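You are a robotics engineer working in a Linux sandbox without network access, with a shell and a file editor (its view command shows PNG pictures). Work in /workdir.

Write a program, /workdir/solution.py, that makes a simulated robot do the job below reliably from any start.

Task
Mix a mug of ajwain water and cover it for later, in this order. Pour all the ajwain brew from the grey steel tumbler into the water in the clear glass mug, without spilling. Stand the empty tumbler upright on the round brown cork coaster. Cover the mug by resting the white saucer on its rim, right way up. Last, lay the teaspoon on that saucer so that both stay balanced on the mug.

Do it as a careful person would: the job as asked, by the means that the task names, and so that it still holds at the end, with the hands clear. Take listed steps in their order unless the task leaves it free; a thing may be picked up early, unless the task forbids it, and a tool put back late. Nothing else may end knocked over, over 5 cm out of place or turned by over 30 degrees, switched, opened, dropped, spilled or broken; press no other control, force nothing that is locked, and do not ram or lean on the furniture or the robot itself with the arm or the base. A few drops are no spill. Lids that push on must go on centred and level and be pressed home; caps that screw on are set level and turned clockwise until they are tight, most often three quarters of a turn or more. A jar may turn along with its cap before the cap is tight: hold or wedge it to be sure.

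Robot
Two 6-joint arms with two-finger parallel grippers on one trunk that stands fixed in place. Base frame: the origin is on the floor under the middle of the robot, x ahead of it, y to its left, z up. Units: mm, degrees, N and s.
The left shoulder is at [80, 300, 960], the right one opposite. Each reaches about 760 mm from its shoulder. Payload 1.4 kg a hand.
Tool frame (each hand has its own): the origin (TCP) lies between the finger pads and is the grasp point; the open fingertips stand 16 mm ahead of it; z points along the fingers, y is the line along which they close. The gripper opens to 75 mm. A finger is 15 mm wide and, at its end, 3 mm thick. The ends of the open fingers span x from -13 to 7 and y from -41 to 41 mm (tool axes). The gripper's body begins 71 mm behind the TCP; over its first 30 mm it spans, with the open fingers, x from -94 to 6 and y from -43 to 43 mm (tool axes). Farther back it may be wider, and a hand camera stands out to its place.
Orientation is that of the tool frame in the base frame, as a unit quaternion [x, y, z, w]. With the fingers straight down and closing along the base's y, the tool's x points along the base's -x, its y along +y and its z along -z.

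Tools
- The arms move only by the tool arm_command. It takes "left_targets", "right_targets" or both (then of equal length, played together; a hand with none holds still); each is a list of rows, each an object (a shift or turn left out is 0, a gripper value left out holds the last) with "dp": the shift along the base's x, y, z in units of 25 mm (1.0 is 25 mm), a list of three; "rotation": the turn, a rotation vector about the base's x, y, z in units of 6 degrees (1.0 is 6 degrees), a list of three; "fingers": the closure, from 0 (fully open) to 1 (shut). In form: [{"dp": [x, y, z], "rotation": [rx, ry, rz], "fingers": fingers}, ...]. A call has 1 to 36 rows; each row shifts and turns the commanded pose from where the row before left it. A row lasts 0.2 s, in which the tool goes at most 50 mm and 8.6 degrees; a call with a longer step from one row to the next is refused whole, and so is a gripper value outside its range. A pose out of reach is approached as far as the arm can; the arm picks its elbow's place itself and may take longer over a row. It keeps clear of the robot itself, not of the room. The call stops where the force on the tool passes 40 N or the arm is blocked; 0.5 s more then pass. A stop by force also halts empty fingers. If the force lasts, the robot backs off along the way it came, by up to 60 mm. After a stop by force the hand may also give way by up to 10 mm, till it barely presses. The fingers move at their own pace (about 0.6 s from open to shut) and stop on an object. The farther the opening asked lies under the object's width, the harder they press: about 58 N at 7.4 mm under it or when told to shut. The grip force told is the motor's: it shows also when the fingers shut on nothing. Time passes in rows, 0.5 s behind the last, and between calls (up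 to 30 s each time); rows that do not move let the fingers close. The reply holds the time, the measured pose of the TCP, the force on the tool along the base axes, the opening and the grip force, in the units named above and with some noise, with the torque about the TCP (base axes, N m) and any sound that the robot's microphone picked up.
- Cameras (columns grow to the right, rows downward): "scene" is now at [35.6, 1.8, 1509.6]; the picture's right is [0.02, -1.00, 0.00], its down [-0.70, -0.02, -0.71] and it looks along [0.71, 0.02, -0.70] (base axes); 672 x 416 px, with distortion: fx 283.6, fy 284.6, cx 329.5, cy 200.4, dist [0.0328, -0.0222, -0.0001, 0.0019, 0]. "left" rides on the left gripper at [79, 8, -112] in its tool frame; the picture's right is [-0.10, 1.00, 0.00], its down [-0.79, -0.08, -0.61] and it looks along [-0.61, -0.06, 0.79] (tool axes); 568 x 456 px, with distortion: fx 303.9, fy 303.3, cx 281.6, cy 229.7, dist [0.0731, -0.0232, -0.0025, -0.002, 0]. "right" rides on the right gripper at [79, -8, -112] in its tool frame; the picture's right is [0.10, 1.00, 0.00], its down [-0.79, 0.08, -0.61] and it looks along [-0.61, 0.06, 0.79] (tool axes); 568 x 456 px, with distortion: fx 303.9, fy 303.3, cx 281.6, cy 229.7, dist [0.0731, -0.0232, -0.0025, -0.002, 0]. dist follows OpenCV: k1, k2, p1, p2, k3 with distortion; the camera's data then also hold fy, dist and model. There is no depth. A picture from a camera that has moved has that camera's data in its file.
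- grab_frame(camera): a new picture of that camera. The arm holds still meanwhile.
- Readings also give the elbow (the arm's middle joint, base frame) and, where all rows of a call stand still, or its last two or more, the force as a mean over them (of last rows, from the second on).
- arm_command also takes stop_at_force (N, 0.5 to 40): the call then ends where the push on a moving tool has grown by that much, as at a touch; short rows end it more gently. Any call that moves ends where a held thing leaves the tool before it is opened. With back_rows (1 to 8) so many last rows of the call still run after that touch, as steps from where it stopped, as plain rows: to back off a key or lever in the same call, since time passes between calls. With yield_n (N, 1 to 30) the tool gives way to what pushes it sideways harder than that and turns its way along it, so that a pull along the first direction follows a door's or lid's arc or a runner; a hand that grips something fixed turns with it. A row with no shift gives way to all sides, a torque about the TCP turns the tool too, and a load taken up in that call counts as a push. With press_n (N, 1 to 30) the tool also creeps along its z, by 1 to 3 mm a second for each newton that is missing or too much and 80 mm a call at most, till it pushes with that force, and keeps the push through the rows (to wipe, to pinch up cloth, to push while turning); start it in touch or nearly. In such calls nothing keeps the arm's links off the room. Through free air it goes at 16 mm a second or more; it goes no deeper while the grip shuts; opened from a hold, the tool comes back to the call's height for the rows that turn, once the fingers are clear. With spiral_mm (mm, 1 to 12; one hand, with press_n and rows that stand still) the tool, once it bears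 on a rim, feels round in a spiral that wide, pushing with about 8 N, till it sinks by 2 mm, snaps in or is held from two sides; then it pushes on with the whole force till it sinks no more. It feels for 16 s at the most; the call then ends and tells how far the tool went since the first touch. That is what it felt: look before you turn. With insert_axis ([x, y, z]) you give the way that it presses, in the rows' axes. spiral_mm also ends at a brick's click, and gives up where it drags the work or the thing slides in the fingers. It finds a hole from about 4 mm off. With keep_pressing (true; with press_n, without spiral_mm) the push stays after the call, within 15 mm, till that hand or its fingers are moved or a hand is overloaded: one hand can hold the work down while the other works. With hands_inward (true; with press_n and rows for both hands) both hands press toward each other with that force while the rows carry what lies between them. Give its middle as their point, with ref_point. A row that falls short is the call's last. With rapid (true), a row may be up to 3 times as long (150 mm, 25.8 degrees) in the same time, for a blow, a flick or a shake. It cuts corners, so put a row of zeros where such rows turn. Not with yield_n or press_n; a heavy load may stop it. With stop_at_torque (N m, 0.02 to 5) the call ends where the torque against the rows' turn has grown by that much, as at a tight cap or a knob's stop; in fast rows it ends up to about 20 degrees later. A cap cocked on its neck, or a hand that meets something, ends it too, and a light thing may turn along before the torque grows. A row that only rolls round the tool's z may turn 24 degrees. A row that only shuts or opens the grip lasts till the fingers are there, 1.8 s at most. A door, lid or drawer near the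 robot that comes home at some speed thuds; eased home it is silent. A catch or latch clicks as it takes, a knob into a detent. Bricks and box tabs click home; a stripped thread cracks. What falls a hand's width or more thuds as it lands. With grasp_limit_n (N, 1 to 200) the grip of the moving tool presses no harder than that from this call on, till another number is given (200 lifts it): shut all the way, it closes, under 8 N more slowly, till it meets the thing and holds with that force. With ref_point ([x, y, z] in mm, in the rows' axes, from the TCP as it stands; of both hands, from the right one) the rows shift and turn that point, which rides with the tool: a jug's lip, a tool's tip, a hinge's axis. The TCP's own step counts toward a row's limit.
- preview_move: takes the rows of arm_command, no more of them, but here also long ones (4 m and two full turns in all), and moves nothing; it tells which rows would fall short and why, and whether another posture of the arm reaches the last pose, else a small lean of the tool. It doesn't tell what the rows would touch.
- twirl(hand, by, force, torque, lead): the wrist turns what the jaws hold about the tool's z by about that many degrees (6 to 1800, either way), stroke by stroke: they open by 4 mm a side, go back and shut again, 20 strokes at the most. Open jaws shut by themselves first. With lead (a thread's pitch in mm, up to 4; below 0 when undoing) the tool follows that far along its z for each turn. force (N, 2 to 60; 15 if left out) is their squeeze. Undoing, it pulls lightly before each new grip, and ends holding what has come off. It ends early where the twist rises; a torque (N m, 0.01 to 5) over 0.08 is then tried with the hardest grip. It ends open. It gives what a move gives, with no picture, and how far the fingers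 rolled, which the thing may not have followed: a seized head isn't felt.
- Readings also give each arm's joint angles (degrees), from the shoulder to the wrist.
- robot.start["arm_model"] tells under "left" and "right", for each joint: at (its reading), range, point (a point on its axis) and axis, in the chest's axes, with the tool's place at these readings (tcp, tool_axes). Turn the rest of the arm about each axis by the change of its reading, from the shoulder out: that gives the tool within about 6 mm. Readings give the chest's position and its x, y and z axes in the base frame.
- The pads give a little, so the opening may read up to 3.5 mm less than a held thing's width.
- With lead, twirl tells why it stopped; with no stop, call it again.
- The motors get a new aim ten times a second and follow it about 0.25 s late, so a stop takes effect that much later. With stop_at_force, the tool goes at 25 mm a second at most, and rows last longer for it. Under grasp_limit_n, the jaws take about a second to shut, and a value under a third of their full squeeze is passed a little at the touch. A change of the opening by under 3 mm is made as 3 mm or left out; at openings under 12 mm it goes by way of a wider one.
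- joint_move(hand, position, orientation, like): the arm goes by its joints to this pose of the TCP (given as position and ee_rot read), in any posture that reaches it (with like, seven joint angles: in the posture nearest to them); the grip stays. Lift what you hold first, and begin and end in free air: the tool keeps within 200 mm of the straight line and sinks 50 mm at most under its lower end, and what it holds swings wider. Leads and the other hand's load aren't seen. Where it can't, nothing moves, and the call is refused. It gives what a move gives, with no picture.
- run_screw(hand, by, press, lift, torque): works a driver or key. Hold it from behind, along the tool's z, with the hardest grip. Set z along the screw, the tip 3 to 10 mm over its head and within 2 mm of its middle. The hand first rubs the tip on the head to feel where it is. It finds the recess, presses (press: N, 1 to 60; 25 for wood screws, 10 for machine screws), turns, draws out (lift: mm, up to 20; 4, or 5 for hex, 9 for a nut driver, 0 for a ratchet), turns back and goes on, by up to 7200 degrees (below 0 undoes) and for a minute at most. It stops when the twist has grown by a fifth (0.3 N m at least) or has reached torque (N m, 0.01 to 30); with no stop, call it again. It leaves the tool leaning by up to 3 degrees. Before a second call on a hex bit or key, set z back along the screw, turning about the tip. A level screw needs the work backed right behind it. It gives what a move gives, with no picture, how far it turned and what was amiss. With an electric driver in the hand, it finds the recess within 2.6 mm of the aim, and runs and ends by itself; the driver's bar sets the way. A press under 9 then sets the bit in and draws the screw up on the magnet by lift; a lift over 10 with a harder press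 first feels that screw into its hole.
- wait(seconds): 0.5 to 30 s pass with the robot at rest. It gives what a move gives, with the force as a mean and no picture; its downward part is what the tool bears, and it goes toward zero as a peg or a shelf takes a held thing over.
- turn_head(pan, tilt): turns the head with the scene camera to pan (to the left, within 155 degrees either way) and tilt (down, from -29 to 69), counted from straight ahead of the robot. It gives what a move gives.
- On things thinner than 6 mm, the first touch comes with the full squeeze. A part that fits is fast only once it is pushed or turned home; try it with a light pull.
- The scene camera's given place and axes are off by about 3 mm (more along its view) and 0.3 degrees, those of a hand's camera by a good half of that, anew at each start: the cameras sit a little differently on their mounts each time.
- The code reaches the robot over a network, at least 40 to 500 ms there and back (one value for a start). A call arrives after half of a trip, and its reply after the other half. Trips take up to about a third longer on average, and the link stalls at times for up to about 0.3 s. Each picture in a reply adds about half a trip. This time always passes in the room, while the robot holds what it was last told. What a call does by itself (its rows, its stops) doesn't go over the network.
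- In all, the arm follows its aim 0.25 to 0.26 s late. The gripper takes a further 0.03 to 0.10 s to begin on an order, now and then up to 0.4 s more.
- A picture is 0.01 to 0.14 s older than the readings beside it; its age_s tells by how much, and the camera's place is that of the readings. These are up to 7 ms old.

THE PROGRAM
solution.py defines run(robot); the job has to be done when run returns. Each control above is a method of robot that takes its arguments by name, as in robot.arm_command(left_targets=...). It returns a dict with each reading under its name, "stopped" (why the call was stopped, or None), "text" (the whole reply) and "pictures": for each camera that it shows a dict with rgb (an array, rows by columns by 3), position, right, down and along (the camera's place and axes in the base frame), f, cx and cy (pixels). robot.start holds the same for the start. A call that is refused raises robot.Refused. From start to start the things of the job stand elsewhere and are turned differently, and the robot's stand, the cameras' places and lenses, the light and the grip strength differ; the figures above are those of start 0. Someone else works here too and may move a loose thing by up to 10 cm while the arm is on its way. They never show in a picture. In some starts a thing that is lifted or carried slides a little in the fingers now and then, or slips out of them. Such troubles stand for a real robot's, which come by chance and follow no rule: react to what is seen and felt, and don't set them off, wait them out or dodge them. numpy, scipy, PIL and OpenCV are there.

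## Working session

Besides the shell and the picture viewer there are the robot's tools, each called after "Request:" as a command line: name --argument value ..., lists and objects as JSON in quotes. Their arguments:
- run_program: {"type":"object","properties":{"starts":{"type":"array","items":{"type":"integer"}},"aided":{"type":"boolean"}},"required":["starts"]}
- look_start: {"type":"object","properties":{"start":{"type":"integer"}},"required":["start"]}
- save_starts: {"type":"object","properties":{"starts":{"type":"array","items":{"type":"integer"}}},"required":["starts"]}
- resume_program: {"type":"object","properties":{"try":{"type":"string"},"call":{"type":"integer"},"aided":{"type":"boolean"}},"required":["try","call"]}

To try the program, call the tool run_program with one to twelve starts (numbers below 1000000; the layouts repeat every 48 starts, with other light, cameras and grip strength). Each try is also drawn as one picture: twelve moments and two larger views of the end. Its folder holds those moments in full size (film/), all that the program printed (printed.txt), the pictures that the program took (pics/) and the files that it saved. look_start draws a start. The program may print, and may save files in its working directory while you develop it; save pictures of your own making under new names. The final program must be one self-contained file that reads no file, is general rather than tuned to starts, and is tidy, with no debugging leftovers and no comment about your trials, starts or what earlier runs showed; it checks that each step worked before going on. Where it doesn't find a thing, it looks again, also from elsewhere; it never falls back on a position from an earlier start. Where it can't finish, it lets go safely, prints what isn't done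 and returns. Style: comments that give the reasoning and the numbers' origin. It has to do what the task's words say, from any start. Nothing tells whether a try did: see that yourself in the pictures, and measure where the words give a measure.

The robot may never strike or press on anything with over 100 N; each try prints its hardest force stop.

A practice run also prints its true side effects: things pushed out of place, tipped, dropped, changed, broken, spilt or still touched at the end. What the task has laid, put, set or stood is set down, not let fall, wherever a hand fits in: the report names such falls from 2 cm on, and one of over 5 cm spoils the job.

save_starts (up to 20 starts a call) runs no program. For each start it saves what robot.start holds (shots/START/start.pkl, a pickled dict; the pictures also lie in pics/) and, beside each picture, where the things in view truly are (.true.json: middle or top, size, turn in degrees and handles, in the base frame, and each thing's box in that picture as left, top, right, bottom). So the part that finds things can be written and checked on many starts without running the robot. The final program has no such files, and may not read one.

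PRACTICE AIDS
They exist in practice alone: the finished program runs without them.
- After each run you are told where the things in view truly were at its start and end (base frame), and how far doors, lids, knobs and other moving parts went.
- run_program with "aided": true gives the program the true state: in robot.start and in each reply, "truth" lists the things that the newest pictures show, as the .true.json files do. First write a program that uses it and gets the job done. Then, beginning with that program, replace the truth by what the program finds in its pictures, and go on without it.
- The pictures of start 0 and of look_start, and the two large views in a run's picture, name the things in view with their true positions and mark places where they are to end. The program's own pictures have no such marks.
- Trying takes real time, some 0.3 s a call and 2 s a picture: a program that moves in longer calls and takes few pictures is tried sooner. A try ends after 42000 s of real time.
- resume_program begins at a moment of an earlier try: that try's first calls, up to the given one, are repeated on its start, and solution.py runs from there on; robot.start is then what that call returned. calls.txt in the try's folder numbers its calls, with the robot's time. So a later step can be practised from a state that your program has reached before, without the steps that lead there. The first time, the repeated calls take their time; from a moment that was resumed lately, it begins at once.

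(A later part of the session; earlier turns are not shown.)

```bash
cd /workdir; cat src/p2.py
```

```text
# ---------------------------------------------------------------- what things look like

# Each thing's frame stands on its foot; the teaspoon's x runs from handle to bowl. For keeping clear
# and for what hides what, a thing is a few upright drums: (place along x, radius, bottom, top).
DRUMS = {
    "saucer": [(0, 75, 13, 20), (0, 50, 0, 13)],
    "coaster": [(0, 50, 0, 6)],
    "tumbler": [(0, 38, 0, 93)],
    "mug": [(0, 39, 0, 90)],
    "teaspoon": [(x, 12, 0, 14) for x in range(-66, 20, 17)] + [(42, 17, 0, 15), (58, 17, 0, 15)],
}
HEIGHT = {name: drums[0][3] for name, drums in DRUMS.items()}
GREY, WARMTH, EDGINESS = range(3)                     # the channels of a Picture


def hull(name):
    """Points that enclose a thing."""
    return np.vstack([arc(radius, z, count=16) + [x, 0, 0] for x, radius, bottom, top in DRUMS[name]
                      for z in np.linspace(bottom, top, 2 + top // 40)])


def walls(radius, low, high, count, x=0.0):
    return np.array([[x, side * radius, z] for side in (1, -1) for z in np.linspace(low, high, count)])


def spoon_bowl(half_length, half_width):
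    return arc(1, 8, count=12) * [half_length, half_width, 1] + [50, 0, 0]


def spoon_handle(beside):
    """Both edges of the handle, which narrows and arches up toward the bowl, or lines beside them."""
    x = np.linspace(-68, 18, 12)
    y, z = np.interp(x, [-68, 5], [4.4, 2]) + beside, np.interp(x, [-68, -45, 5], [3, 5, 13])
    return np.vstack([np.column_stack([x, side * y, z]) for side in (1, -1)])


# What tells each thing from the dark worktop: (weight, channel, full contrast, points, points, ...).
# The first points must outshine the others, one by one. For round things x points away from the eye.
PROBES = {
    "saucer": [(0.6, GREY, 1.0, arc(69, 18, count=20), arc(82, 19, count=20)),
               (0.4, GREY, 1.0, arc(30, 6, count=10), arc(88, 19, count=10))],
    "coaster": [(0.5, WARMTH, 0.35, arc(44, 6, count=20), arc(57, 4, count=20)),
                (0.3, GREY, 0.8, arc(44, 6, count=20), arc(57, 4, count=20)),
                (0.2, WARMTH, 0.35, arc(20, 6, count=8), arc(62, 4, count=8))],
    # The steel wall mirrors the worktop, but the flared lip shines: broad beyond, as a thin line in front.
    "tumbler": [(0.3, GREY, 0.7, arc(35.5, 91, -90, 90, 12), arc(25, 91, -90, 90, 12)),
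                (0.2, GREY, 0.5, arc(35.5, 91, -90, 90, 12), arc(46, 91, -90, 90, 12)),
                (0.5, GREY, 0.5, *[arc(radius, 93, 90, 270, 12) for radius in (36, 27, 45)])],
    # Glass and water are a shade lighter than the worktop, most of all at the thick foot.
    "mug": [(0.4, GREY, 0.5, arc(34, 4, 100, 260, 12), arc(45, 0, 100, 260, 12)),
            (0.3, GREY, 0.4, walls(35, 12, 75, 5), walls(45, 12, 75, 5)),
            (0.2, GREY, 0.4, arc(18, 25, count=10), arc(70, 25, count=10)),
            (0.1, GREY, 0.15, arc(37, 90, -80, 80, 10), arc(47, 90, -80, 80, 10))],
    # The bowl always mirrors something bright; the handle may be light or dark, but has edges.
    "teaspoon": [(0.4, GREY, 0.7, spoon_bowl(11, 7), spoon_bowl(34, 24), spoon_bowl(-34, -24)),
                 (0.15, EDGINESS, 0.08, spoon_bowl(20, 13), spoon_bowl(36, 28), spoon_bowl(-36, -28)),
                 (0.45, EDGINESS, 0.05, spoon_handle(0), spoon_handle(11), spoon_handle(11) * [1, -1, 1])],
    "bright spot": [(1.0, GREY, 0.8, arc(7, 8, count=12), arc(30, 5, count=12), arc(-30, 5, count=12))],
}
# The least score of a thing in plain view. Other things in a kitchen stay below it or fail the outline.
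LEAST_SCORE = {"saucer": 0.7, "coaster": 0.5, "tumbler": 0.45, "mug": 0.62, "teaspoon": 0.62}
ON_WORKTOP = [5, 5, 0.3, 0.1, 0.1, 0]                 # the spread of a thing that has just been found


def looks(name, eye):
    """How a thing's edges show from a place in its frame: from low down, they do not stand against the worktop."""
    low = name != "saucer" and eye[2] - HEIGHT[name] < 0.25 * length(eye[:2])
    return name + " side" * int(low)


def outline(kind, eye):
    """The edges of a round thing that show from a place in its frame: points, outward, along."""
    def ring(radius, height, start=-180, end=180, count=72):
        return (arc(radius, height, start, end, count), arc(1, 0, start, end, count),
                arc(1, 0, start + 90, end + 90, count))

    def sides(low_radius, high_radius):
        """Where the sight lines graze the wall."""
        radius = np.tile(np.linspace(low_radius, high_radius, 16), 2)
        grazed = np.arcsin(radius / max(length(eye[:2]), 45))
        points = walls(1, 6, 82, 16)
        points[:, 0], points[:, 1] = -radius * np.sin(grazed), points[:, 1] * radius * np.cos(grazed)
        return points, walls(1, 0, 0, 16), walls(0, 1, 1, 16)

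    def rim(radius, height, near):
        """The near or the far part of a ring."""
        return ring(radius, height, 100, 260, 20) if near else ring(radius, height, -80, 80, 20)

    if kind == "saucer":
        edges = [ring(74.9, 18.8)]
    elif kind == "coaster":
        edges = [ring(49.7, 5.7, -90, 90, 36), ring(49.7, 1.0, 90, 270, 36)]
    elif kind == "coaster side":
        edges = [ring(49.7, 5.7)]
    elif kind == "tumbler":
        edges = [ring(38.0, 93.0)]
    elif kind == "tumbler side":
        edges = [rim(26.5, 0.2, eye[2] > 0), rim(37.5, 93.3, eye[2] < 93), sides(28.2, 33.1)]
    else:
        edges = [ring(38.0, 1.5, 105, 255, 30), rim(38.8, 89.5, eye[2] < 90), sides(38.5, 38.5)]
    return [carry(turn("z", bearing(-eye)), np.vstack(part)) for part in zip(*edges)]


def blocks(opening, side):
    """The hand as six-sided blocks in the tool frame, each given by its corners."""
    def block(*faces):
        return [[x, y, z] for xs, ys, z in faces for x in xs for y in ys]

    parts = [block(((-94, 6), (-50, 50), -65), ((-94, 6), (-50, 50), -101)),                     # body
             block(((-80, -8), (-36, 36), -101), ((-80, -8), (-36, 36), -200)),                  # wrist
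             block(*[((0, 92), (8 * side - 13, 8 * side + 13), z) for z in (-108, -136)])]       # camera
    for sign in (1, -1):                             # a finger is a wedge that flares at its root
        tip, waist, root = [((x, 7), sign * (opening / 2 + np.array([0, thick])), z)
                            for x, thick, z in ((-6, 3, 16), (-50, 19, -48), (-94, 25, -70))]
        parts += [block(tip, waist), block(waist, root)]
    return np.array(parts, float)


# ---------------------------------------------------------------- where everything is

class World:
    """One Kalman filter over all that is unknown: the errors of both arms and of the scene camera,
    and the pose of each thing. Every picture refines them together, by the outlines that it shows."""

    ARM_MEAN = [0] * 6 + [0.04, 0.15, 0.15, 0.8] + [0, 0, 0, 0, -0.5] + [0] * 6
    # Joint zeros, sag rates, mount shift and tilt (see Chain), then the hand camera's seat.
    ARM_SPREAD = [1, 1.2, 1.8, 3, 2, 3, 0.02, 0.07, 0.15, 0.25, 14, 7, 7, 0.6, 0.6] + [1.7] * 3 + [0.18] * 3
    SCENE_SPREAD = [3, 3, 5, 0.3, 0.3, 0.3]
    PLAY = [0.5] * 3 + [0.12] * 3                    # what the arm model leaves unexplained in one picture

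    def __init__(self, start):
        names = ["scene", "play", *DRUMS]
        self.slots = {"left": np.arange(21), "right": np.arange(21, 42), "blur": np.array([42])}
        self.slots.update({name: 43 + 6 * k + np.arange(6) for k, name in enumerate(names)})
        size = 43 + 6 * len(names)
        self.state, self.cov = np.zeros(size), np.zeros((size, size))
        self.reset("scene", self.SCENE_SPREAD)
        self.chain, self.posture, self.opening, self.load, self.seat = {}, {}, {}, {}, {}
        for hand in SIDES:
            self.reset(hand, self.ARM_SPREAD, self.ARM_MEAN)
            self.chain[hand] = Chain(start["arm_model"][hand], np.array(start["chest position"]))
            self.seat[hand] = inverse(read_pose(start, hand)) @ Picture(hand, start["pictures"][hand]).pose
            self.load[hand] = 0.0
        self.anchor, self.holder = {}, {}            # a known thing's pose, in the room or in its holder
        self.read(start)

    def read(self, reply):
        for hand in SIDES:
            if hand + "_position" in reply:
                self.posture[hand] = self.chain[hand].solve(read_pose(reply, hand))[0]
                self.opening[hand] = reply[hand + "_grip_width"]

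    def reset(self, key, spread, mean=0.0):
        slots = self.slots[key]
        self.state[slots] = mean
        self.cov[slots] = self.cov[:, slots] = 0
        self.cov[slots, slots] = np.square(spread)

    def put(self, name, pose, spread, holder=None):
        """Takes a thing to be at this pose in the room; from now on it rides with its holder. The
        spread is along and about the holder's axes, or else its own."""
        self.anchor[name] = inverse(self.tool(holder)) @ pose if holder else pose
        self.holder[name] = holder
        self.reset(name, spread)

    def part(self, key, state=None):
        return (self.state if state is None else state)[..., self.slots[key]]

    def tool(self, hand, state=None):
        return self.chain[hand].true_pose(self.posture[hand], self.part(hand, state), self.load[hand])

    def grip(self, name, state=None):
        """A held thing's pose in the tool frame."""
        return nudge(self.part(name, state)) @ self.anchor[name]

    def pose(self, name, state=None):
        if self.holder[name]:
            return self.tool(self.holder[name], state) @ self.grip(name, state)
        return self.anchor[name] @ nudge(self.part(name, state))

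    def forget(self, name):
        self.anchor.pop(name, None)
        self.holder.pop(name, None)

    def eye(self, picture, state=None):
        if picture.camera == "scene":
            return picture.pose @ nudge(self.part("scene", state))
        seat = self.seat[picture.camera] @ nudge(self.part(picture.camera, state)[..., 15:])
        return self.tool(picture.camera, state) @ seat @ nudge(self.part("play", state))

    def body(self, hand, posture, opening):
        """Corners of the blocks of a hand and its arm, for one posture or a stack of them."""
        chain, error = self.chain[hand], self.part(hand)
        frames = chain.frames(posture + chain.bend(posture, error, self.load[hand]))
        links = [[[x, y, z] for x in (0, span) for y in (-33, 33) for z in (-33, 33)] for span in chain.links[1:]]
        parts = [(frames[6], block) for block in blocks(opening, SIDES[hand])] + list(zip(frames[1:4], links))
        return np.stack([carry(chain.footing(error) @ frame, block) for frame, block in parts], -3)

    def gap(self, name, points, drums=None):
        """How far points are from a thing."""
        local = carry(inverse(self.pose(name)), points)
        gaps = []
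        for x, radius, bottom, top in drums or DRUMS[name]:
            out = np.hypot(local[..., 0] - x, local[..., 1]) - radius
            up = np.maximum(local[..., 2] - top, bottom - local[..., 2])
            gaps.append(np.hypot(np.maximum(out, 0), np.maximum(up, 0)) + np.minimum(np.maximum(out, up), 0))
        return np.min(gaps, 0)

    # ------------------------------------------------------------ pictures

    def develop(self, camera, data):
        """A picture, with the part of it marked that the arms leave free."""
        picture = Picture(camera, data)
        self.reset("play", self.PLAY)
        picture.free = np.ones(picture.rgb.shape[:2], np.uint8)
        to_camera = inverse(self.eye(picture))
        for hand in SIDES:
            for corners in carry(to_camera, self.body(hand, self.posture[hand], self.opening[hand])):
                if corners[:, 2].min() > 5:
                    cv2.fillConvexPoly(picture.free, cv2.convexHull(picture.pixels(corners).astype(np.int32)), 0)
        picture.free = cv2.erode(picture.free, np.ones((13, 13))).astype(np.float32)
        return picture

    def visible(self, picture, name, points):
        """Which points in the room show in the picture, unhidden by arms and other things."""
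        eye = self.eye(picture)
        pixels = picture.pixels(carry(inverse(eye), points))
        shows = picture.inside(pixels, 6) & (sample(picture.free, pixels) > 0.5)
        sight = place(eye) - points
        reach = np.minimum(np.arange(8, 300, 8)[:, None], length(sight)) / length(sight)
        for other in self.anchor:
            if other != name:
                shows &= self.gap(other, points + reach[..., None] * sight).min(0) > 0
        return shows

    def project(self, picture, name, kind, state):
        """A thing's outline in the picture: pixels, outward normals, and how the pixels move with the state."""
        states = state + 0.01 * np.vstack([np.zeros(len(state)), np.eye(len(state))])
        seen = inverse(self.eye(picture, states)) @ self.pose(name, states)
        points, outward, along = outline(kind, place(inverse(seen[0])))
        pixels = picture.pixels(carry(seen, points))
        out, tangent = (picture.pixels(carry(seen[0], points + 0.1 * way)) - pixels[0] for way in (outward, along))
        normals = tangent[:, ::-1] * [1, -1] / (length(tangent)[:, None] + 1e-9)
        normals *= np.sign((normals * out).sum(1))[:, None]
        pixels += self.part("blur", states)[..., None] * normals
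        return points, pixels[0], normals, (pixels[1:] - pixels[0]) / 0.01

    def fit(self, picture, name):
        """Fits a thing's outline to the picture, and keeps what that tells if it fits well.
        True: seen. False: not where it should be. None: too little of it is in view to say."""
        least = 0.3 if self.holder[name] else 0.4
        self.reset("blur", 0.35)                     # glare widens a bright thing by a part of a pixel
        kind = looks(name, place(inverse(self.pose(name)) @ self.eye(picture)))
        points, pixels, normals, slopes = self.project(picture, name, kind, self.state)
        shows = self.visible(picture, name, carry(self.pose(name), points))
        if shows.mean() < least:
            return None

        # First the outline is tried all over the three ways in which it is most in doubt.
        rows = (slopes * normals).sum(-1).T[shows]
        variances, modes = (part[..., -3:] for part in np.linalg.eigh(rows @ self.cov @ rows.T))
        ways = (self.cov @ rows.T @ modes / np.sqrt(variances)).T
        swings = np.sqrt(2 * variances / len(rows))  # pixels that the outline moves for one spread
        width = np.clip(0.3 * length(swings), 1.5, 5)
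        counts = np.minimum(np.round(4.5 * swings / width), 14)
        trials = np.column_stack(grid(*[np.arange(-count, count + 1) * 3.5 / (count + 0.3) for count in counts]))
        spots = pixels[shows] + np.tensordot(trials @ ways, slopes[:, shows], 1)
        steps = picture.contrast(kind, spots - width * normals[shows], spots + width * normals[shows])
        state = self.state + trials[np.argmax(np.clip(steps, -0.3, 1).mean(1) - 0.004 * length(trials) ** 2)] @ ways

        # Then each point is drawn to the strongest edge across it, within a shrinking range.
        for reach in np.maximum(2.5 * width * 0.65 ** np.arange(6), 2.0):
            points, pixels, normals, slopes = self.project(picture, name, kind, state)
            shows = self.visible(picture, name, carry(self.eye(picture) @ inverse(self.eye(picture, state))
                                                      @ self.pose(name, state), points))
            offsets = np.arange(-reach, reach + 0.1, 0.25)
            spots = pixels[:, None] + normals[:, None] * offsets[:, None]
            steps = picture.contrast(kind, spots - normals[:, None], spots + normals[:, None])
            best = steps.argmax(1)
            miss = offsets[best]
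            found = shows & (steps.max(1) > 0.2) & (best > 0) & (best < len(offsets) - 1)
            weights = found / (1 + (2 * miss / reach) ** 4)
            rows = (slopes * normals).sum(-1).T
            pull = self.cov @ rows.T * weights
            damping = np.eye(len(state)) + pull @ rows
            miss_before = miss + rows @ (state - self.state)
            state = self.state + np.linalg.solve(damping, pull @ miss_before)
        if shows.mean() < least:
            return None
        moved = rows @ (state - self.state)
        surprise = (weights * moved) @ (miss_before - moved)     # the correction in spreads, squared
        self.last = (found & (np.abs(miss) < 1.3)).sum() / shows.sum(), surprise
        if (found & (np.abs(miss) < 1.3)).sum() < 0.65 * shows.sum() or surprise > 40:
            return False
        self.state, self.cov = state, np.linalg.solve(damping, self.cov)
        return True

    def match(self, picture, name, poses, probes):
        """How well a thing would explain the picture at each of many poses, from -1 to 1."""
        seen = (inverse(self.eye(picture)) @ poses).astype(np.float32)
        usable = picture.free.copy()
        for other in self.anchor:                    # what shows another thing says nothing of this one
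            if other != name:
                corners = carry(inverse(self.eye(picture)) @ self.pose(other), hull(other))
                if corners[:, 2].min() > 5:
                    cv2.fillConvexPoly(usable, cv2.convexHull(picture.pixels(corners).astype(np.int32)), 0)
        image = np.dstack([picture.channels, usable])
        score = 0
        for weight, channel, full, inner, *outers in probes:
            pixels = picture.pixels(np.stack([carry(seen, points) for points in (inner, *outers)]))
            values = sample(image, pixels)
            usable = (values[..., 3] * picture.inside(pixels)).min(0)
            contrast = (values[0, ..., channel] - values[1:, ..., channel]) / full
            score += weight * (np.clip(contrast.min(0), -1, 1) * usable).mean(-1)
        return score

    def spoon_near(self, picture, pose):
        """The best pose of the teaspoon near a given one, and its score."""
        for size in (1.0, 0.3):
            x, y, yaw = grid(*[np.linspace(-10, 10, 9) * size] * 3)
            poses = pose @ shift(x, y) @ turn("z", yaw)
            scores = self.match(picture, "teaspoon", poses, PROBES["teaspoon"])
            good = np.maximum(scores - scores.max() + 0.04, 0)       # the peak is flat: take its middle
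            pose = pose @ shift(*np.average([x, y], 1, good)) @ turn("z", np.average(yaw, 0, good))
        return pose, scores.max()

    def check(self, picture, name):
        """Like fit, for any thing."""
        if name != "teaspoon":
            return self.fit(picture, name)
        points = carry(self.pose(name), np.vstack([spoon_handle(4), spoon_bowl(28, 20)]))
        sight = place(self.eye(picture)) - place(self.pose(name))
        if self.holder[name] or self.visible(picture, name, points).mean() < 0.8 or sight[2] < 0.5 * length(sight):
            return None                              # at a grazing angle it does not stand out
        pose, score = self.spoon_near(picture, self.pose(name))
        if score > 0.5:
            self.put(name, pose, ON_WORKTOP)
        return bool(score > 0.5)

    def find(self, picture, name):
        """Searches the worktop for a thing: about where it last was, or else as far as the arms reach."""
        x, y = grid(np.arange(260, 900, 4), np.arange(-600, 600, 4))
        near = np.hypot(x - 60, np.abs(y) - 300) < (680 if name == "teaspoon" else 830)
        if name in self.anchor:                      # others move it by 10 cm; the teaspoon's bowl is 5 cm off
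            near = length(np.column_stack([x, y]) - place(self.pose(name))[:2]) < 170
        spots = shift(x[near], y[near], COUNTER)
        poses = spots @ turn("z", bearing(place(spots) - place(self.eye(picture))))
        if name == "teaspoon":                       # try it every way round about the likeliest bowls
            bowls = np.argsort(-self.match(picture, name, poses, PROBES["bright spot"]))[:300]
            poses = (poses[bowls, None] @ turn("z", np.arange(0.0, 360, 4)) @ shift(-50)).reshape(-1, 4, 4)
        scores = self.match(picture, name, poses, PROBES[name])
        before = copy.deepcopy((self.state, self.cov, self.anchor, self.holder))
        while scores.max() > LEAST_SCORE[name]:
            best = poses[scores.argmax()]
            self.put(name, best, ON_WORKTOP)
            if self.check(picture, name):
                return True
            scores[length(place(poses) - place(best)) < 40] = 0
        self.state, self.cov, self.anchor, self.holder = before
        return False
```

```bash
cd /workdir; cat src/p3.py
```

```text
# ---------------------------------------------------------------- moving an arm

def mesh(*counts):
    """Weights that turn the eight corners of a block into a lattice of points through it."""
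    weights = np.ones((1, 1))
    for count in counts:
        share = np.linspace(0, 1, count)
        weights = np.kron(weights, np.column_stack([1 - share, share]))
    return weights


def between(first, last, count):
    """Poses on the straight way from one to another, turning evenly."""
    step = step_of(inverse(first) @ last)
    return first @ nudge(np.linspace(0, 1, count)[:, None] * step)


def strides(poses):
    """The length of each step of a path; a degree counts as 4 mm."""
    steps = step_of(inverse(poses[:-1]) @ poses[1:])
    return np.maximum(length(steps[:, :3]), 4 * length(steps[:, 3:]))


class Arm:
    """Moves one arm to true poses: past its joints' errors and friction, and clear of the things."""

    STICTION = np.array([0.25, 0.7, 0.75, 0.65, 0.3, 0.3])     # how far a joint's aim must lead it
    SOFTNESS = np.array([0.72, 0.72, 0.72, 5.7, 5.7, 5.7])     # degrees that a joint gives per N m
    LATTICE = mesh(4, 4, 3)

    def __init__(self, robot, world, hand):
        self.robot, self.world, self.hand = robot, world, hand
        self.chain = world.chain[hand]
        self.command = self.chain.frames(self.posture)[-1]      # rows are steps from this pose
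        self.bearing = np.zeros(6)                              # its lead that holds up the load

    @property
    def posture(self):
        return self.world.posture[self.hand]

    @property
    def pose(self):
        return self.world.tool(self.hand)

    @property
    def opening(self):
        return self.world.opening[self.hand]

    @property
    def held(self):
        return next((name for name, holder in self.world.holder.items() if holder == self.hand), None)

    def heading(self, pose):
        """The direction from the shoulder to a pose."""
        return bearing(place(pose) - self.chain.base)

    def solve(self, poses):
        return self.chain.true_posture(poses, self.world.part(self.hand), self.world.load[self.hand])

    def poses(self, postures):
        return self.chain.true_pose(postures, self.world.part(self.hand), self.world.load[self.hand])

    def droop(self, posture):
        """How far the held thing's weight pulls the joints from their aim."""
        if not self.held:
            return np.zeros(6)
        frames = np.array(self.chain.frames(posture))
        middle = place(frames[6] @ self.world.grip(self.held) @ shift(0, 0, 0.4 * HEIGHT[self.held]))
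        axes = frames[range(6), :3, [2, 1, 1, 1, 2, 0]]
        torques = np.cross(middle - place(frames[:6]), [0, 0, -self.world.load[self.hand] / 1000])
        return self.SOFTNESS * (torques * axes).sum(1)

    def send(self, rows, **options):
        reply = self.robot.arm_command(**{self.hand + "_targets": rows}, **options)
        self.world.read(reply)
        if reply["stopped"]:                         # the rest of the rows was not played
            self.command, self.bearing = read_pose(reply, self.hand), np.zeros(6)
        if self.held and self.opening < LEAST_WIDTH[self.held]:
            raise Slipped(f"the {self.held} slipped out of the fingers")
        if reply["stopped"]:
            raise Trouble(f"the {self.hand} arm was stopped ({reply['stopped']})")

    def fingers(self, opening, **options):
        self.send([{"fingers": 1 - opening / OPEN}] * 2, **options)

    def follow(self, path, pace):
        """Runs along postures at up to pace mm a row, easing in and out. A joint sticks until its aim
        leads it by a certain angle, so that lead is added in the direction in which it is to go."""
        path = np.vstack([self.posture, np.clip(path, self.chain.low, self.chain.high)])
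        along = np.r_[0, np.cumsum(strides(self.chain.frames(path)[-1]) + 1e-6)]
        calls = int(along[-1] / (20 * pace)) + 1
        for start, end in itertools.pairwise(np.linspace(0, along[-1], calls + 1)):
            count = int(1.6 * (end - start) / pace) + 2
            stations = start + (end - start) * (1 - np.cos(np.linspace(0, np.pi, count + 1))) / 2
            postures = np.column_stack([np.interp(stations, along, joint) for joint in path.T])
            lead = self.chain.solve(self.command)[0] - self.posture - self.bearing
            low, high = np.minimum(lead, -self.STICTION), np.maximum(lead, self.STICTION)
            rows = []
            for before, posture in itertools.pairwise(postures):
                lead = np.clip(lead + 4 * self.STICTION * (posture - before), low, high)   # reversed over half a degree
                self.bearing = -self.droop(posture)
                command = self.chain.frames(posture + lead + self.bearing)[-1]
                rotation = step_of(command @ inverse(self.command))[3:]
                rows.append({"dp": ((place(command) - place(self.command)) / 25).tolist(),
                             "rotation": (rotation / 6).tolist()})
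                self.command = command
            self.send(rows + [{"dp": [0, 0, 0]}])

    def line(self, pose, pace=8):
        self.follow(self.solve(between(self.pose, pose, 12))[0][1:], pace)

    def settle(self, pose, within=1.5):
        for _ in range(6):
            if strides(np.stack([self.pose, pose]))[0] < within:
                break
            self.follow(self.solve(pose)[0], 8)

    # ------------------------------------------------------------ keeping clear

    def other_arm(self):
        """Points that fill the other arm and what it holds, ready for asking distances."""
        world, hand = self.world, "right" if self.hand == "left" else "left"
        points = [(mesh(6, 4, 4) @ world.body(hand, world.posture[hand], world.opening[hand])).reshape(-1, 3)]
        points += [carry(world.pose(name), hull(name)) for name in world.anchor if world.holder[name] == hand]
        return KDTree(np.vstack(points))

    def gaps(self, postures, other_arm=None, opening=None, grip=None, skip=()):
        """For each posture, how far the arm with what it holds is from the worktop (first), from where
        the mug's handle may be (second), and from each thing and the other arm."""
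        world = self.world
        corners = world.body(self.hand, postures, self.opening if opening is None else opening)
        points = (self.LATTICE @ corners).reshape(len(postures), -1, 3)
        name, in_hand = grip or (self.held, self.held and world.grip(self.held))
        if name:
            points = np.concatenate([points, carry(self.poses(postures) @ in_hand, hull(name))], 1)
        far = np.full(points.shape[:2], 100.0)
        gaps = [np.where(points[..., 0] > 280, points[..., 2] - COUNTER, far),     # the worktop begins farther out
                world.gap("mug", points, [(0, 62, 0, 78)]) if "mug" in world.anchor else far,
                other_arm.query(points[:, ::5], distance_upper_bound=150)[0] - 50 if other_arm else far]
        gaps += [world.gap(other, points) for other in world.anchor if other not in (name, *skip)]
        return np.stack([gap.min(1) for gap in gaps], 1)

    def travel(self, pose, pace=30):
        """Goes to a pose, if need be by way of points above and behind both ends."""
        ends = np.stack([self.pose, pose])
        goal, slack = self.solve(pose)
        if slack < -3:
            raise Trouble(f"the {self.hand} arm does not reach that far")
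        other_arm = self.other_arm()
        end_gaps = self.gaps(np.stack([self.posture, goal]), other_arm)

        def leg(first, last, margin):
            """The postures between two poses, or None if the way is not clear."""
            count = int(strides(np.stack([first, last]))[0] / 15) + 2
            postures, slack = self.solve(between(first, last, count))
            if not self.held:                        # only what is held must stay level
                postures, slack = np.linspace(postures[0], postures[-1], count), slack[[0, -1]]
            # Close to its ends a way may be as tight as they are.
            away = length(place(self.poses(postures))[:, None] - place(ends))
            need = np.minimum(margin, (end_gaps + 0.01 * margin * away[..., None] - 2).min(1))
            return postures if slack.min() > -4 and (self.gaps(postures, other_arm) > need).all() else None

        def detour(pair):
            return strides(np.stack([ends[0], pair[0][0], pair[1][0], ends[1]])).sum()

        back, up = grid([0, 50, 110, 200], [0, 40, 90, 140, 190])
        for margin in (25, 12, 3):
            ways = []
            for end in ends:
                heading = np.radians(self.heading(end))
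                vias = shift(-back * np.cos(heading), -back * np.sin(heading), up) @ end
                ways.append([(via, postures) for via in vias if (postures := leg(end, via, margin)) is not None])
            for (first, out), (last, back_in) in sorted(itertools.product(*ways), key=detour):
                across = leg(first, last, margin)
                if across is not None:
                    return self.follow(np.vstack([out, across, back_in[::-1]]), pace)
        raise Trouble(f"no free way for the {self.hand} arm")

    def best(self, poses, cost, room=30, extra=None, **how):
        """The cheapest of many sequences of poses that the arm can follow clear of the things: its cost
        (infinite if there is none) and index. Too little room, or a joint near its limit, adds to the cost."""
        postures, slack = self.solve(poses)
        slack = slack.min(1)
        cost = np.where(slack > 0.3, cost + 2 * np.maximum(10 - slack, 0) + 0.1 * np.maximum(40 - slack, 0), np.inf)
        winner, lowest = None, np.inf
        for index in np.argsort(cost):
            if cost[index] >= lowest:
                break
            gaps = self.gaps(postures[index], **how)
            total = cost[index] + 3 * max(room - gaps[:, 1:].min(), 0) + (extra(poses[index]) if extra else 0)
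            if gaps[:, 0].min() > -2 and gaps[:, 2:].min() > 0.15 * room and total < lowest:
                winner, lowest = index, total
        return lowest, winner
```

```bash
cd /workdir; cat src/p4.py
```

```text
# ---------------------------------------------------------------- how things are held and moved

WEIGHT = {"tumbler": 1.4, "saucer": 1.7, "teaspoon": 0.2}
EMPTY_TUMBLER = 0.8
SQUEEZE = {"tumbler": 18, "saucer": 50, "teaspoon": 40}
JAWS = {"tumbler": OPEN, "saucer": 22, "teaspoon": 30}       # opening on the way in and out
LEAST_WIDTH = {"tumbler": 50, "saucer": 0.6, "teaspoon": 0.6}
MOST_WIDTH = {"tumbler": 72, "saucer": 10, "teaspoon": 14}
# To where the fingers withdraw and from where they come in, in the tool frame. The hand comes to the
# teaspoon steeper than it grips, so that its camera looks down on it.
WITHDRAW = {"tumbler": shift(14, 0, -61), "saucer": shift(0, 0, -45), "teaspoon": shift(-30, 0, -35)}
APPROACH = dict(WITHDRAW, teaspoon=WITHDRAW["teaspoon"] @ turn("y", 22))
# How far a thing may shift and swivel in the fingers, along and about the tool's axes.
IN_HAND = {"tumbler": [3, 1, 3, 1.5, 4, 1.5], "saucer": [3, 1.5, 3, 5, 3, 2], "teaspoon": [0] * 6}
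SET_DOWN = [4, 4, 1, 1, 1, 0]                                # the spread of a thing just let go
RELAY = 60                                                   # the cost of setting a thing down for a new grip
TRIES = 8


def grips(name):
    """Ways to hold a thing: the tool's poses in the thing's frame, each with how poor it is."""
    if name == "tumbler":
        # From the side, with its axis 10 mm beyond the TCP so that the fingers pass behind the lip. A
        # flatter hand reaches farther, but must grip higher to keep its camera off the worktop.
        return zip(shift([-10, -11, -13, -13], 0, [58, 62, 68, 68]) @ aim(0, np.array([25.0, 18, 14, 20])),
                   [0, 15, 40, 40])
    if name == "saucer":
        # By the rim, along its slope, the lower fingertip just over the worktop.
        return zip(shift(-73, 0, 20) @ aim(0, 28, np.array([90.0, -90])), [0, 0])
    # By the edges of the handle, from behind or from over the bowl, the fingertips on the worktop.
    x, heading, pitch = grid([-55, -32, -10, 8], [0, 180], [39, 50, 70])
    tips = 16 * np.sin(np.radians(pitch)) + 7 * np.cos(np.radians(pitch))
    return zip(shift(x, 0, tips) @ aim(heading, pitch), np.abs(x + 5) / 4 + np.abs(pitch - 50) / 5)


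def at(pose):
    """The upright pose at the same place."""
    return shift(*place(pose))


def leaning(name, poses, degrees):
    """Poses in which a thing stands on the edge of its foot, tipped toward its x or back."""
    foot = {"tumbler": 26, "saucer": 40, "teaspoon": 60}[name]
    return shift(0, 0, foot * np.abs(np.sin(np.radians(degrees)))) @ poses @ turn("y", degrees)


TILTS = np.array([0.0, 13, 25, 35, 45, 53, 60, 68, 75, 83, 90, 98, 106])


def pouring(height):
    """The tumbler's poses over the mug, as it tips toward x about its lip. The lip sinks and comes in
    as the wall below it swings clear; it stays short of the middle, as the stream runs forward."""
    inward = np.interp(TILTS, [0, 25, 45, 53, 75], [-85, -58, -28, -19, -12])
    over = np.interp(TILTS, [45, 60, 75], [20, 8, 0])
    return shift(inward, 0, 90 + height + over) @ turn("y", TILTS) @ shift(-37, 0, -93)


class Job:
    def __init__(self, robot):
        self.robot, self.world = robot, World(robot.start)
        self.arms = {hand: Arm(robot, self.world, hand) for hand in SIDES}
        self.weight, self.hidden = dict(WEIGHT), set()

    # ------------------------------------------------------------ looking

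    def look(self, camera, sought=()):
        """Takes a picture and follows every known thing in it; tells which were seen. It searches for the
        sought things, and in the wide view of the head for all that are not where they were."""
        world = self.world
        picture = world.develop(camera, self.robot.grab_frame(camera=camera)["pictures"][camera])
        seen = {name: world.check(picture, name) for name in DRUMS if name in world.anchor}
        for name in DRUMS:
            missed = name in sought and not seen.get(name) or camera == "scene" and seen.get(name) is False
            if missed and not world.holder.get(name):
                seen[name] = world.find(picture, name)
        return seen

    def park(self, *arms):
        """Takes empty hands out of the way and out of the head's view."""
        for arm in arms or self.arms.values():
            home = shift(220, 480 * SIDES[arm.hand], 1050) @ aim(48 * SIDES[arm.hand], 75)
            if not arm.held and length(place(arm.pose) - place(home)) > 40:
                arm.travel(home)

    def other(self, arm):
        return next(other for other in self.arms.values() if other is not arm)

    def search(self, *names):
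        """Finds things anywhere: with the head, turned several ways, and then with the hand cameras."""
        missing = list(names)

        def done(camera):
            seen = self.look(camera, missing)
            missing[:] = [name for name in missing if not seen[name]]
            return not missing

        self.park()
        for pan, tilt in ((0, 48), (22, 44), (-22, 44), (0, 62)):
            self.robot.turn_head(pan=pan, tilt=tilt)
            if done("scene"):
                break
            for name in missing:
                self.world.forget(name)
        self.robot.turn_head(pan=0, tilt=48)
        for arm in self.arms.values():
            for heading, pitch in itertools.product((-10, -45, 15), (60, 80)):
                if missing and not arm.held:         # from high enough to pass over whatever is not yet found
                    arm.travel(shift(*arm.chain.base) @ turn("z", heading * SIDES[arm.hand])
                               @ shift(900 - 7 * pitch, 0, 330 - 2.5 * pitch) @ aim(0, pitch))
                    done(arm.hand)
            self.park(arm)
        if missing:
            raise Trouble("cannot find the " + " and the ".join(missing))

    def in_place(self, name, arm):
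        """Looks for a thing that the arm is about to work on. Tells whether it still is where it was."""
        before = place(self.world.pose(name))
        seen = [self.look(camera, [name])[name] for camera in (arm.hand, "scene")]
        if not any(seen):                            # the arm is in the way: the other hand takes a look
            helper = self.other(arm)
            for pitch in (40, 65):
                if not any(seen) and self.view(helper, name, pitch, distance=220):
                    seen.append(self.look(helper.hand, [name])[name])
            self.park(helper)
        if not any(seen) and name in self.hidden:    # it was there all the same when last hidden like this
            self.hidden.remove(name)
            return True
        if not any(seen):
            arm.travel(shift(*arm.chain.base) @ turn("z", 25 * SIDES[arm.hand]) @ shift(330, 0, 130)
                       @ turn("z", -arm.heading(arm.pose)) @ inverse(at(arm.pose)) @ arm.pose, 20)
            self.search(name)
        still = length(place(self.world.pose(name)) - before) < 8
        if still and not any(seen):
            self.hidden.add(name)
        return still and any(seen)

    def view(self, arm, name, pitch, roll=0, distance=130):
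        """Points the fingers, and so the hand camera, at a thing from some way off, if there is room."""
        world = self.world
        target = at(world.pose(name)) @ shift(0, 0, HEIGHT[name])
        swing, steeper, less, farther = grid([-45, -30, -15, 0, 15, 30, 45], [-25, -15, -8, 0, 10, 20],
                                             [0, 0.5] if roll else [0], [0, 40, 80, 130, 200, 280])
        poses = target @ aim(arm.heading(target) + swing, pitch + steeper, roll * (1 - less))
        poses = poses @ shift(0, 0, -distance - farther)
        cost = np.abs(swing) / 2 + np.abs(steeper) + 60 * less + farther / 5
        cost[place(poses)[:, 2] < COUNTER + 70] = np.inf
        points, other_arm = carry(world.pose(name), hull(name)[::3]), arm.other_arm()

        def hidden(pose):
            sight = np.linspace(points, place(pose[0] @ world.seat[arm.hand]), 20)[1:]
            blocked = other_arm.query(sight, distance_upper_bound=30)[0] < 20
            for other in set(world.anchor) - {name}:
                blocked |= world.gap(other, sight) < -2
            return 200 * blocked.any(0).mean()

        index = arm.best(poses[:, None], cost, room=60, extra=hidden, other_arm=other_arm)[1]
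        if index is not None:
            arm.travel(poses[index])
        return index is not None

    def survey(self):
        """Finds the things; some views of them in different postures then tell each arm's errors."""
        for arm in self.arms.values():               # a hand may begin below the worktop's edge
            if place(arm.pose)[2] < 1000:
                arm.line(shift(0, 0, 1030 - place(arm.pose)[2]) @ arm.pose, 25)
        self.search(*DRUMS)
        for arm in self.arms.values():
            far_first = sorted(("saucer", "coaster", "tumbler", "mug"),
                               key=lambda name: -length(place(self.world.pose(name)) - arm.chain.base))
            for name, pitch, roll in zip(far_first, (35, 45, 45, 60), (0, 70, -70, 0)):
                if self.view(arm, name, pitch, roll) and not self.look(arm.hand)[name]:
                    self.look("scene")
            self.park(arm)
            self.look("scene")

    # ------------------------------------------------------------ goals
    # A set of goals is a function of the arm. It gives many sequences of the thing's poses, the cost of
    # each, and how they are to be tested for room.

    def over_mug(self, arm):
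        mug = at(self.world.pose("mug"))
        swing, spin, sense, height = grid(np.arange(-60, 61, 10), [50, 60, 70, 80, 90, 100], [1, -1], [16, 24, 34, 46])
        toward = arm.heading(mug) + swing - sense * spin
        poses = (mug @ turn("z", toward))[:, None] @ pouring(height[:, None]) @ turn("z", sense * spin)[:, None]
        poses = np.concatenate([poses[:, :1] @ shift(-80), poses], 1)      # from here its camera sees the mug
        # Tipping away from the robot keeps the tumbler off what stands behind the mug.
        cost = height - 16 + np.abs(swing) / 6 + np.abs(spin - 80) / 3 + 25 * np.maximum(-np.cos(np.radians(toward)), 0)
        cost += 12 * (sense == SIDES[arm.hand])        # from its own side the arm hides less
        return poses, cost, dict(room=12, opening=66)

    def on_coaster(self, arm):
        coaster = at(self.world.pose("coaster"))
        swing, short, tip = grid(np.arange(-60, 61, 4), np.arange(0, 25, 4), np.arange(-12, 13, 3))
        down = coaster @ turn("z", arm.heading(coaster)) @ shift(-short, 0, 6) @ turn("z", swing)
        down = leaning("tumbler", down, tip)
        cost = np.abs(swing) / 6 + short * (1.5 + short / 8) + 2 * np.abs(tip) + tip ** 2 / 4
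        return np.stack([shift(0, 0, 20) @ down @ shift(-60), down], 1), cost, dict(room=20, opening=OPEN, skip=["coaster"])

    def on_mug(self, arm):
        mug = at(self.world.pose("mug"))
        swing = np.arange(-90.0, 91, 5)
        down = mug @ turn("z", arm.heading(mug) + swing) @ shift(0, 0, 89)
        return np.stack([down @ shift(-10, 0, 25), down], 1), np.abs(swing) / 6, dict(room=6, opening=10, skip=["mug"])

    def on_saucer(self, arm):
        saucer = at(self.world.pose("saucer"))
        yaw, short, along, tip = grid(np.arange(0, 360, 10), [0, 8, 16], [-8, -20, -32, -44], [-8, -4, 0, 4, 8, 14])
        heading = turn("z", arm.heading(saucer))
        down = heading @ shift(-short) @ turn("z", yaw) @ shift(along) @ turn("y", tip)
        # Down until handle or bowl meets the dish. The other end then has a little way to fall.
        x = np.arange(-72, 70, 4)
        underside = carry(down, place(shift(x, 0, np.interp(x, [-72, -45, 5, 48, 70], [1, 3, 11, 0, 6]))))
        over = underside[..., 2] - np.interp(length(underside[..., :2]), [30, 75, 76], [5, 19, -50])
        down = saucer @ shift(0, 0, 1 - over.min(1)) @ down
        fall = over[:, x > 25].min(1) - over.min(1) + (over[:, x < 0].min(1) - over.min(1)) / 2
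        cost = 1.5 * short + np.abs(along + 14) / 2 + 1.5 * fall
        start = saucer @ heading @ shift(-15, 0, 22) @ inverse(saucer @ heading) @ down
        return np.stack([start, down], 1), cost, dict(room=10, opening=20, skip=["saucer", "mug"])

    def aside(self, name, taker=None, grip=None):
        """Goals on the worktop between the arms, from where the taker can pick the thing with that grip."""
        x, y, yaw, tip = grid([500, 530, 560], np.arange(-210, 211, 30), np.arange(0, 360, 15), [0, 6, 12])
        down = shift(x, y, COUNTER) @ turn("z", yaw)
        cost = (x - 500) / 10 + np.abs(y) / 15 + 4 * tip
        if taker:
            alike = 3 if name == "teaspoon" else 72  # a round thing is the same whichever way it is turned
            cost += np.repeat([self.plan_pick(taker, name, grip, pose)[0] for pose in down[::alike]], alike)
        down = leaning(name, down, tip)
        return lambda arm: (np.stack([shift(0, 0, 25) @ down, down], 1), cost, dict(room=40, opening=JAWS[name]))

    # ------------------------------------------------------------ planning

    def plan_pick(self, arm, name, grip, pose):
        """The cost of taking a thing from a pose with this grip, and the best tool pose for it."""
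        if name == "teaspoon":                       # the closing fingers turn it their way
            swing = np.arange(-30.0, 31, 10)
            tools = at(pose) @ turn("z", bearing(pose[:3, 0])) @ at(grip) @ turn("z", swing) @ inverse(at(grip)) @ grip
            cost = np.abs(swing) * 1.5
        else:
            swing = np.arange(-90.0, 91, 5)
            tools, cost = at(pose) @ turn("z", arm.heading(pose) + swing) @ grip, np.abs(swing) / 6
        cost, index = arm.best(np.stack([tools @ APPROACH[name], tools], 1), cost, opening=JAWS[name], skip=[name])
        return cost, None if index is None else tools[index]

    def plan_goal(self, arm, name, grip, goals):
        """The cost of the best of the goals with this grip, and that goal."""
        poses, costs, how = goals(arm)
        cost, index = arm.best(poses @ grip, costs, grip=(name, inverse(grip)), **how)
        return cost, None if index is None else poses[index]

    def plan_held(self, arm, goals):
        cost, goal = self.plan_goal(arm, arm.held, inverse(self.world.grip(arm.held)), goals)
        return cost, arm, goal

    def holds(self, name, goals):
        """Each arm and grip with the cost of taking the thing to the goals with it, the best first."""
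        options = [(poor + self.plan_goal(arm, name, grip, goals)[0], arm, grip)
                   for arm in self.arms.values() for grip, poor in grips(name)]
        return sorted(options, key=lambda option: option[0])

    def choose(self, name, holds, later=None):
        """The best of these holds when the cost of getting it, and of a later goal, is counted in."""
        best = np.inf, None, None
        for cost, arm, grip in holds:
            if cost < best[0]:
                cost += self.plan_pick(arm, name, grip, self.world.pose(name))[0]
                if later:
                    cost += min(self.plan_goal(arm, name, grip, later)[0], RELAY)
                if cost < best[0]:
                    best = cost, arm, grip
        return best

    def fetch(self, name, goals, later=None):
        """Gets a thing into a hand that can take it to the goals, if need be by setting it down for a
        new grip. Gives that arm and the best goal."""
        for _ in range(TRIES):
            holder, holds = self.arms.get(self.world.holder[name]), self.holds(name, goals)
            ideal = holds[0][0]
            cost, arm, way = self.plan_held(holder, goals) if holder else self.choose(name, holds, later)
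            relayed = False
            if ideal + RELAY * (2 if later and not holder else 1) < cost:
                aside = self.aside(name, *holds[0][1:])
                relay = self.plan_held(holder, aside) if holder else self.choose(name, self.holds(name, aside))
                relayed = relay[0] + ideal + RELAY < cost
                if relayed:
                    cost, arm, way = relay
            print("fetch", name, cost, ideal, relayed)
            if not np.isfinite(cost):
                raise Trouble(f"neither arm can take the {name} to its place")
            if not holder:
                self.pick(arm, name, way)
            elif relayed:
                self.hover(arm, way)
                self.set_down(arm, way[-1])
            else:
                return arm, way
        raise Trouble(f"could not get hold of the {name}")

    # ------------------------------------------------------------ handling

    def pick(self, arm, name, grip):
        """Takes a thing. Gives up, with the hand clear, if it has been moved or the grip fails."""
        world = self.world
        self.park(self.other(arm))
        arm.fingers(JAWS[name])
        self.view(arm, name, 60 if name == "teaspoon" else 45, -0.6 * bearing(grip[2, :2] * [-1, 1]))
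        if not self.in_place(name, arm):
            return
        tool = self.plan_pick(arm, name, grip, world.pose(name))[1]
        if tool is None:
            return
        relative = inverse(world.pose(name)) @ tool
        arm.travel(tool @ APPROACH[name])
        if not self.in_place(name, arm):
            return
        tool = world.pose(name) @ relative
        arm.settle(tool @ APPROACH[name], 4)
        arm.line(tool)
        arm.settle(tool, 2)
        arm.fingers(0, grasp_limit_n=SQUEEZE[name])
        if not LEAST_WIDTH[name] < arm.opening < MOST_WIDTH[name]:
            return self.let_go(arm, name)
        world.put(name, arm.pose @ inverse(grip), IN_HAND[name], arm.hand)
        world.load[arm.hand] = self.weight[name]
        arm.line(shift(0, 0, 30) @ arm.pose)
        self.check_grip(arm)

    def check_grip(self, arm):
        """Looks how the held thing sits in the fingers now."""
        name = arm.held
        self.world.put(name, self.world.pose(name), IN_HAND[name], arm.hand)
        return self.look(arm.hand)[name]

    def tool_for(self, arm, poses):
        """Where the tool must be for the held thing to have these poses."""
        return poses @ inverse(self.world.grip(arm.held))

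    def hover(self, arm, goal):
        arm.travel(self.tool_for(arm, goal[0]), 20)
        self.check_grip(arm)

    def bring(self, name, goals, base, later=None):
        """Carries a thing to the start of one of the goals at another thing. Gives the arm and that goal."""
        for _ in range(TRIES):
            arm, goal = self.fetch(name, goals, later)
            before = place(self.world.pose(base))
            self.hover(arm, goal)
            if self.in_place(base, arm):
                return arm, shift(*place(self.world.pose(base)) - before) @ goal
        raise Trouble(f"the {base} is never where it was")

    def let_go(self, arm, name):
        arm.fingers(JAWS[name])
        arm.line(arm.pose @ WITHDRAW[name])

    def set_down(self, arm, pose):
        """Lowers the held thing until it rests, lets go and withdraws."""
        name, tool = arm.held, self.tool_for(arm, pose)
        arm.line(shift(0, 0, 8) @ tool)
        arm.settle(shift(0, 0, 8) @ tool, 2)
        arm.line(shift(0, 0, -2) @ tool, 4)
        self.world.load[arm.hand] = 0.0
        arm.follow(arm.posture, 4)                   # the arm stops bearing the weight
        self.world.put(name, at(pose) @ turn("z", bearing(pose[:3, 0])), SET_DOWN)
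        self.let_go(arm, name)

    # ------------------------------------------------------------ the steps

    def pour(self):
        arm, goal = self.bring("tumbler", self.over_mug, "mug", self.on_coaster)
        arm.follow(arm.solve(self.tool_for(arm, goal[:6]))[0], 14)
        for first in (6, 8, 11):
            self.check_grip(arm)
            self.world.load[arm.hand] = np.interp(TILTS[first + 1], [60, 95], [WEIGHT["tumbler"], EMPTY_TUMBLER])
            arm.follow(arm.solve(self.tool_for(arm, goal[first:first + 2 + (first > 6)]))[0], 5)
        self.check_grip(arm)
        self.robot.wait(seconds=3)
        self.weight["tumbler"] = EMPTY_TUMBLER
        arm.follow(arm.solve(self.tool_for(arm, goal[:0:-1]))[0], 16)
        self.check_grip(arm)

    def put_on(self, name, goals, base):
        arm, goal = self.bring(name, goals, base)
        self.set_down(arm, goal[-1])
        self.park()
        self.look("scene")


def run(robot):
    job = Job(robot)
    job.survey()
    job.pour()
    job.put_on("tumbler", job.on_coaster, "coaster")
    job.put_on("saucer", job.on_mug, "mug")
    job.put_on("teaspoon", job.on_saucer, "saucer")
```

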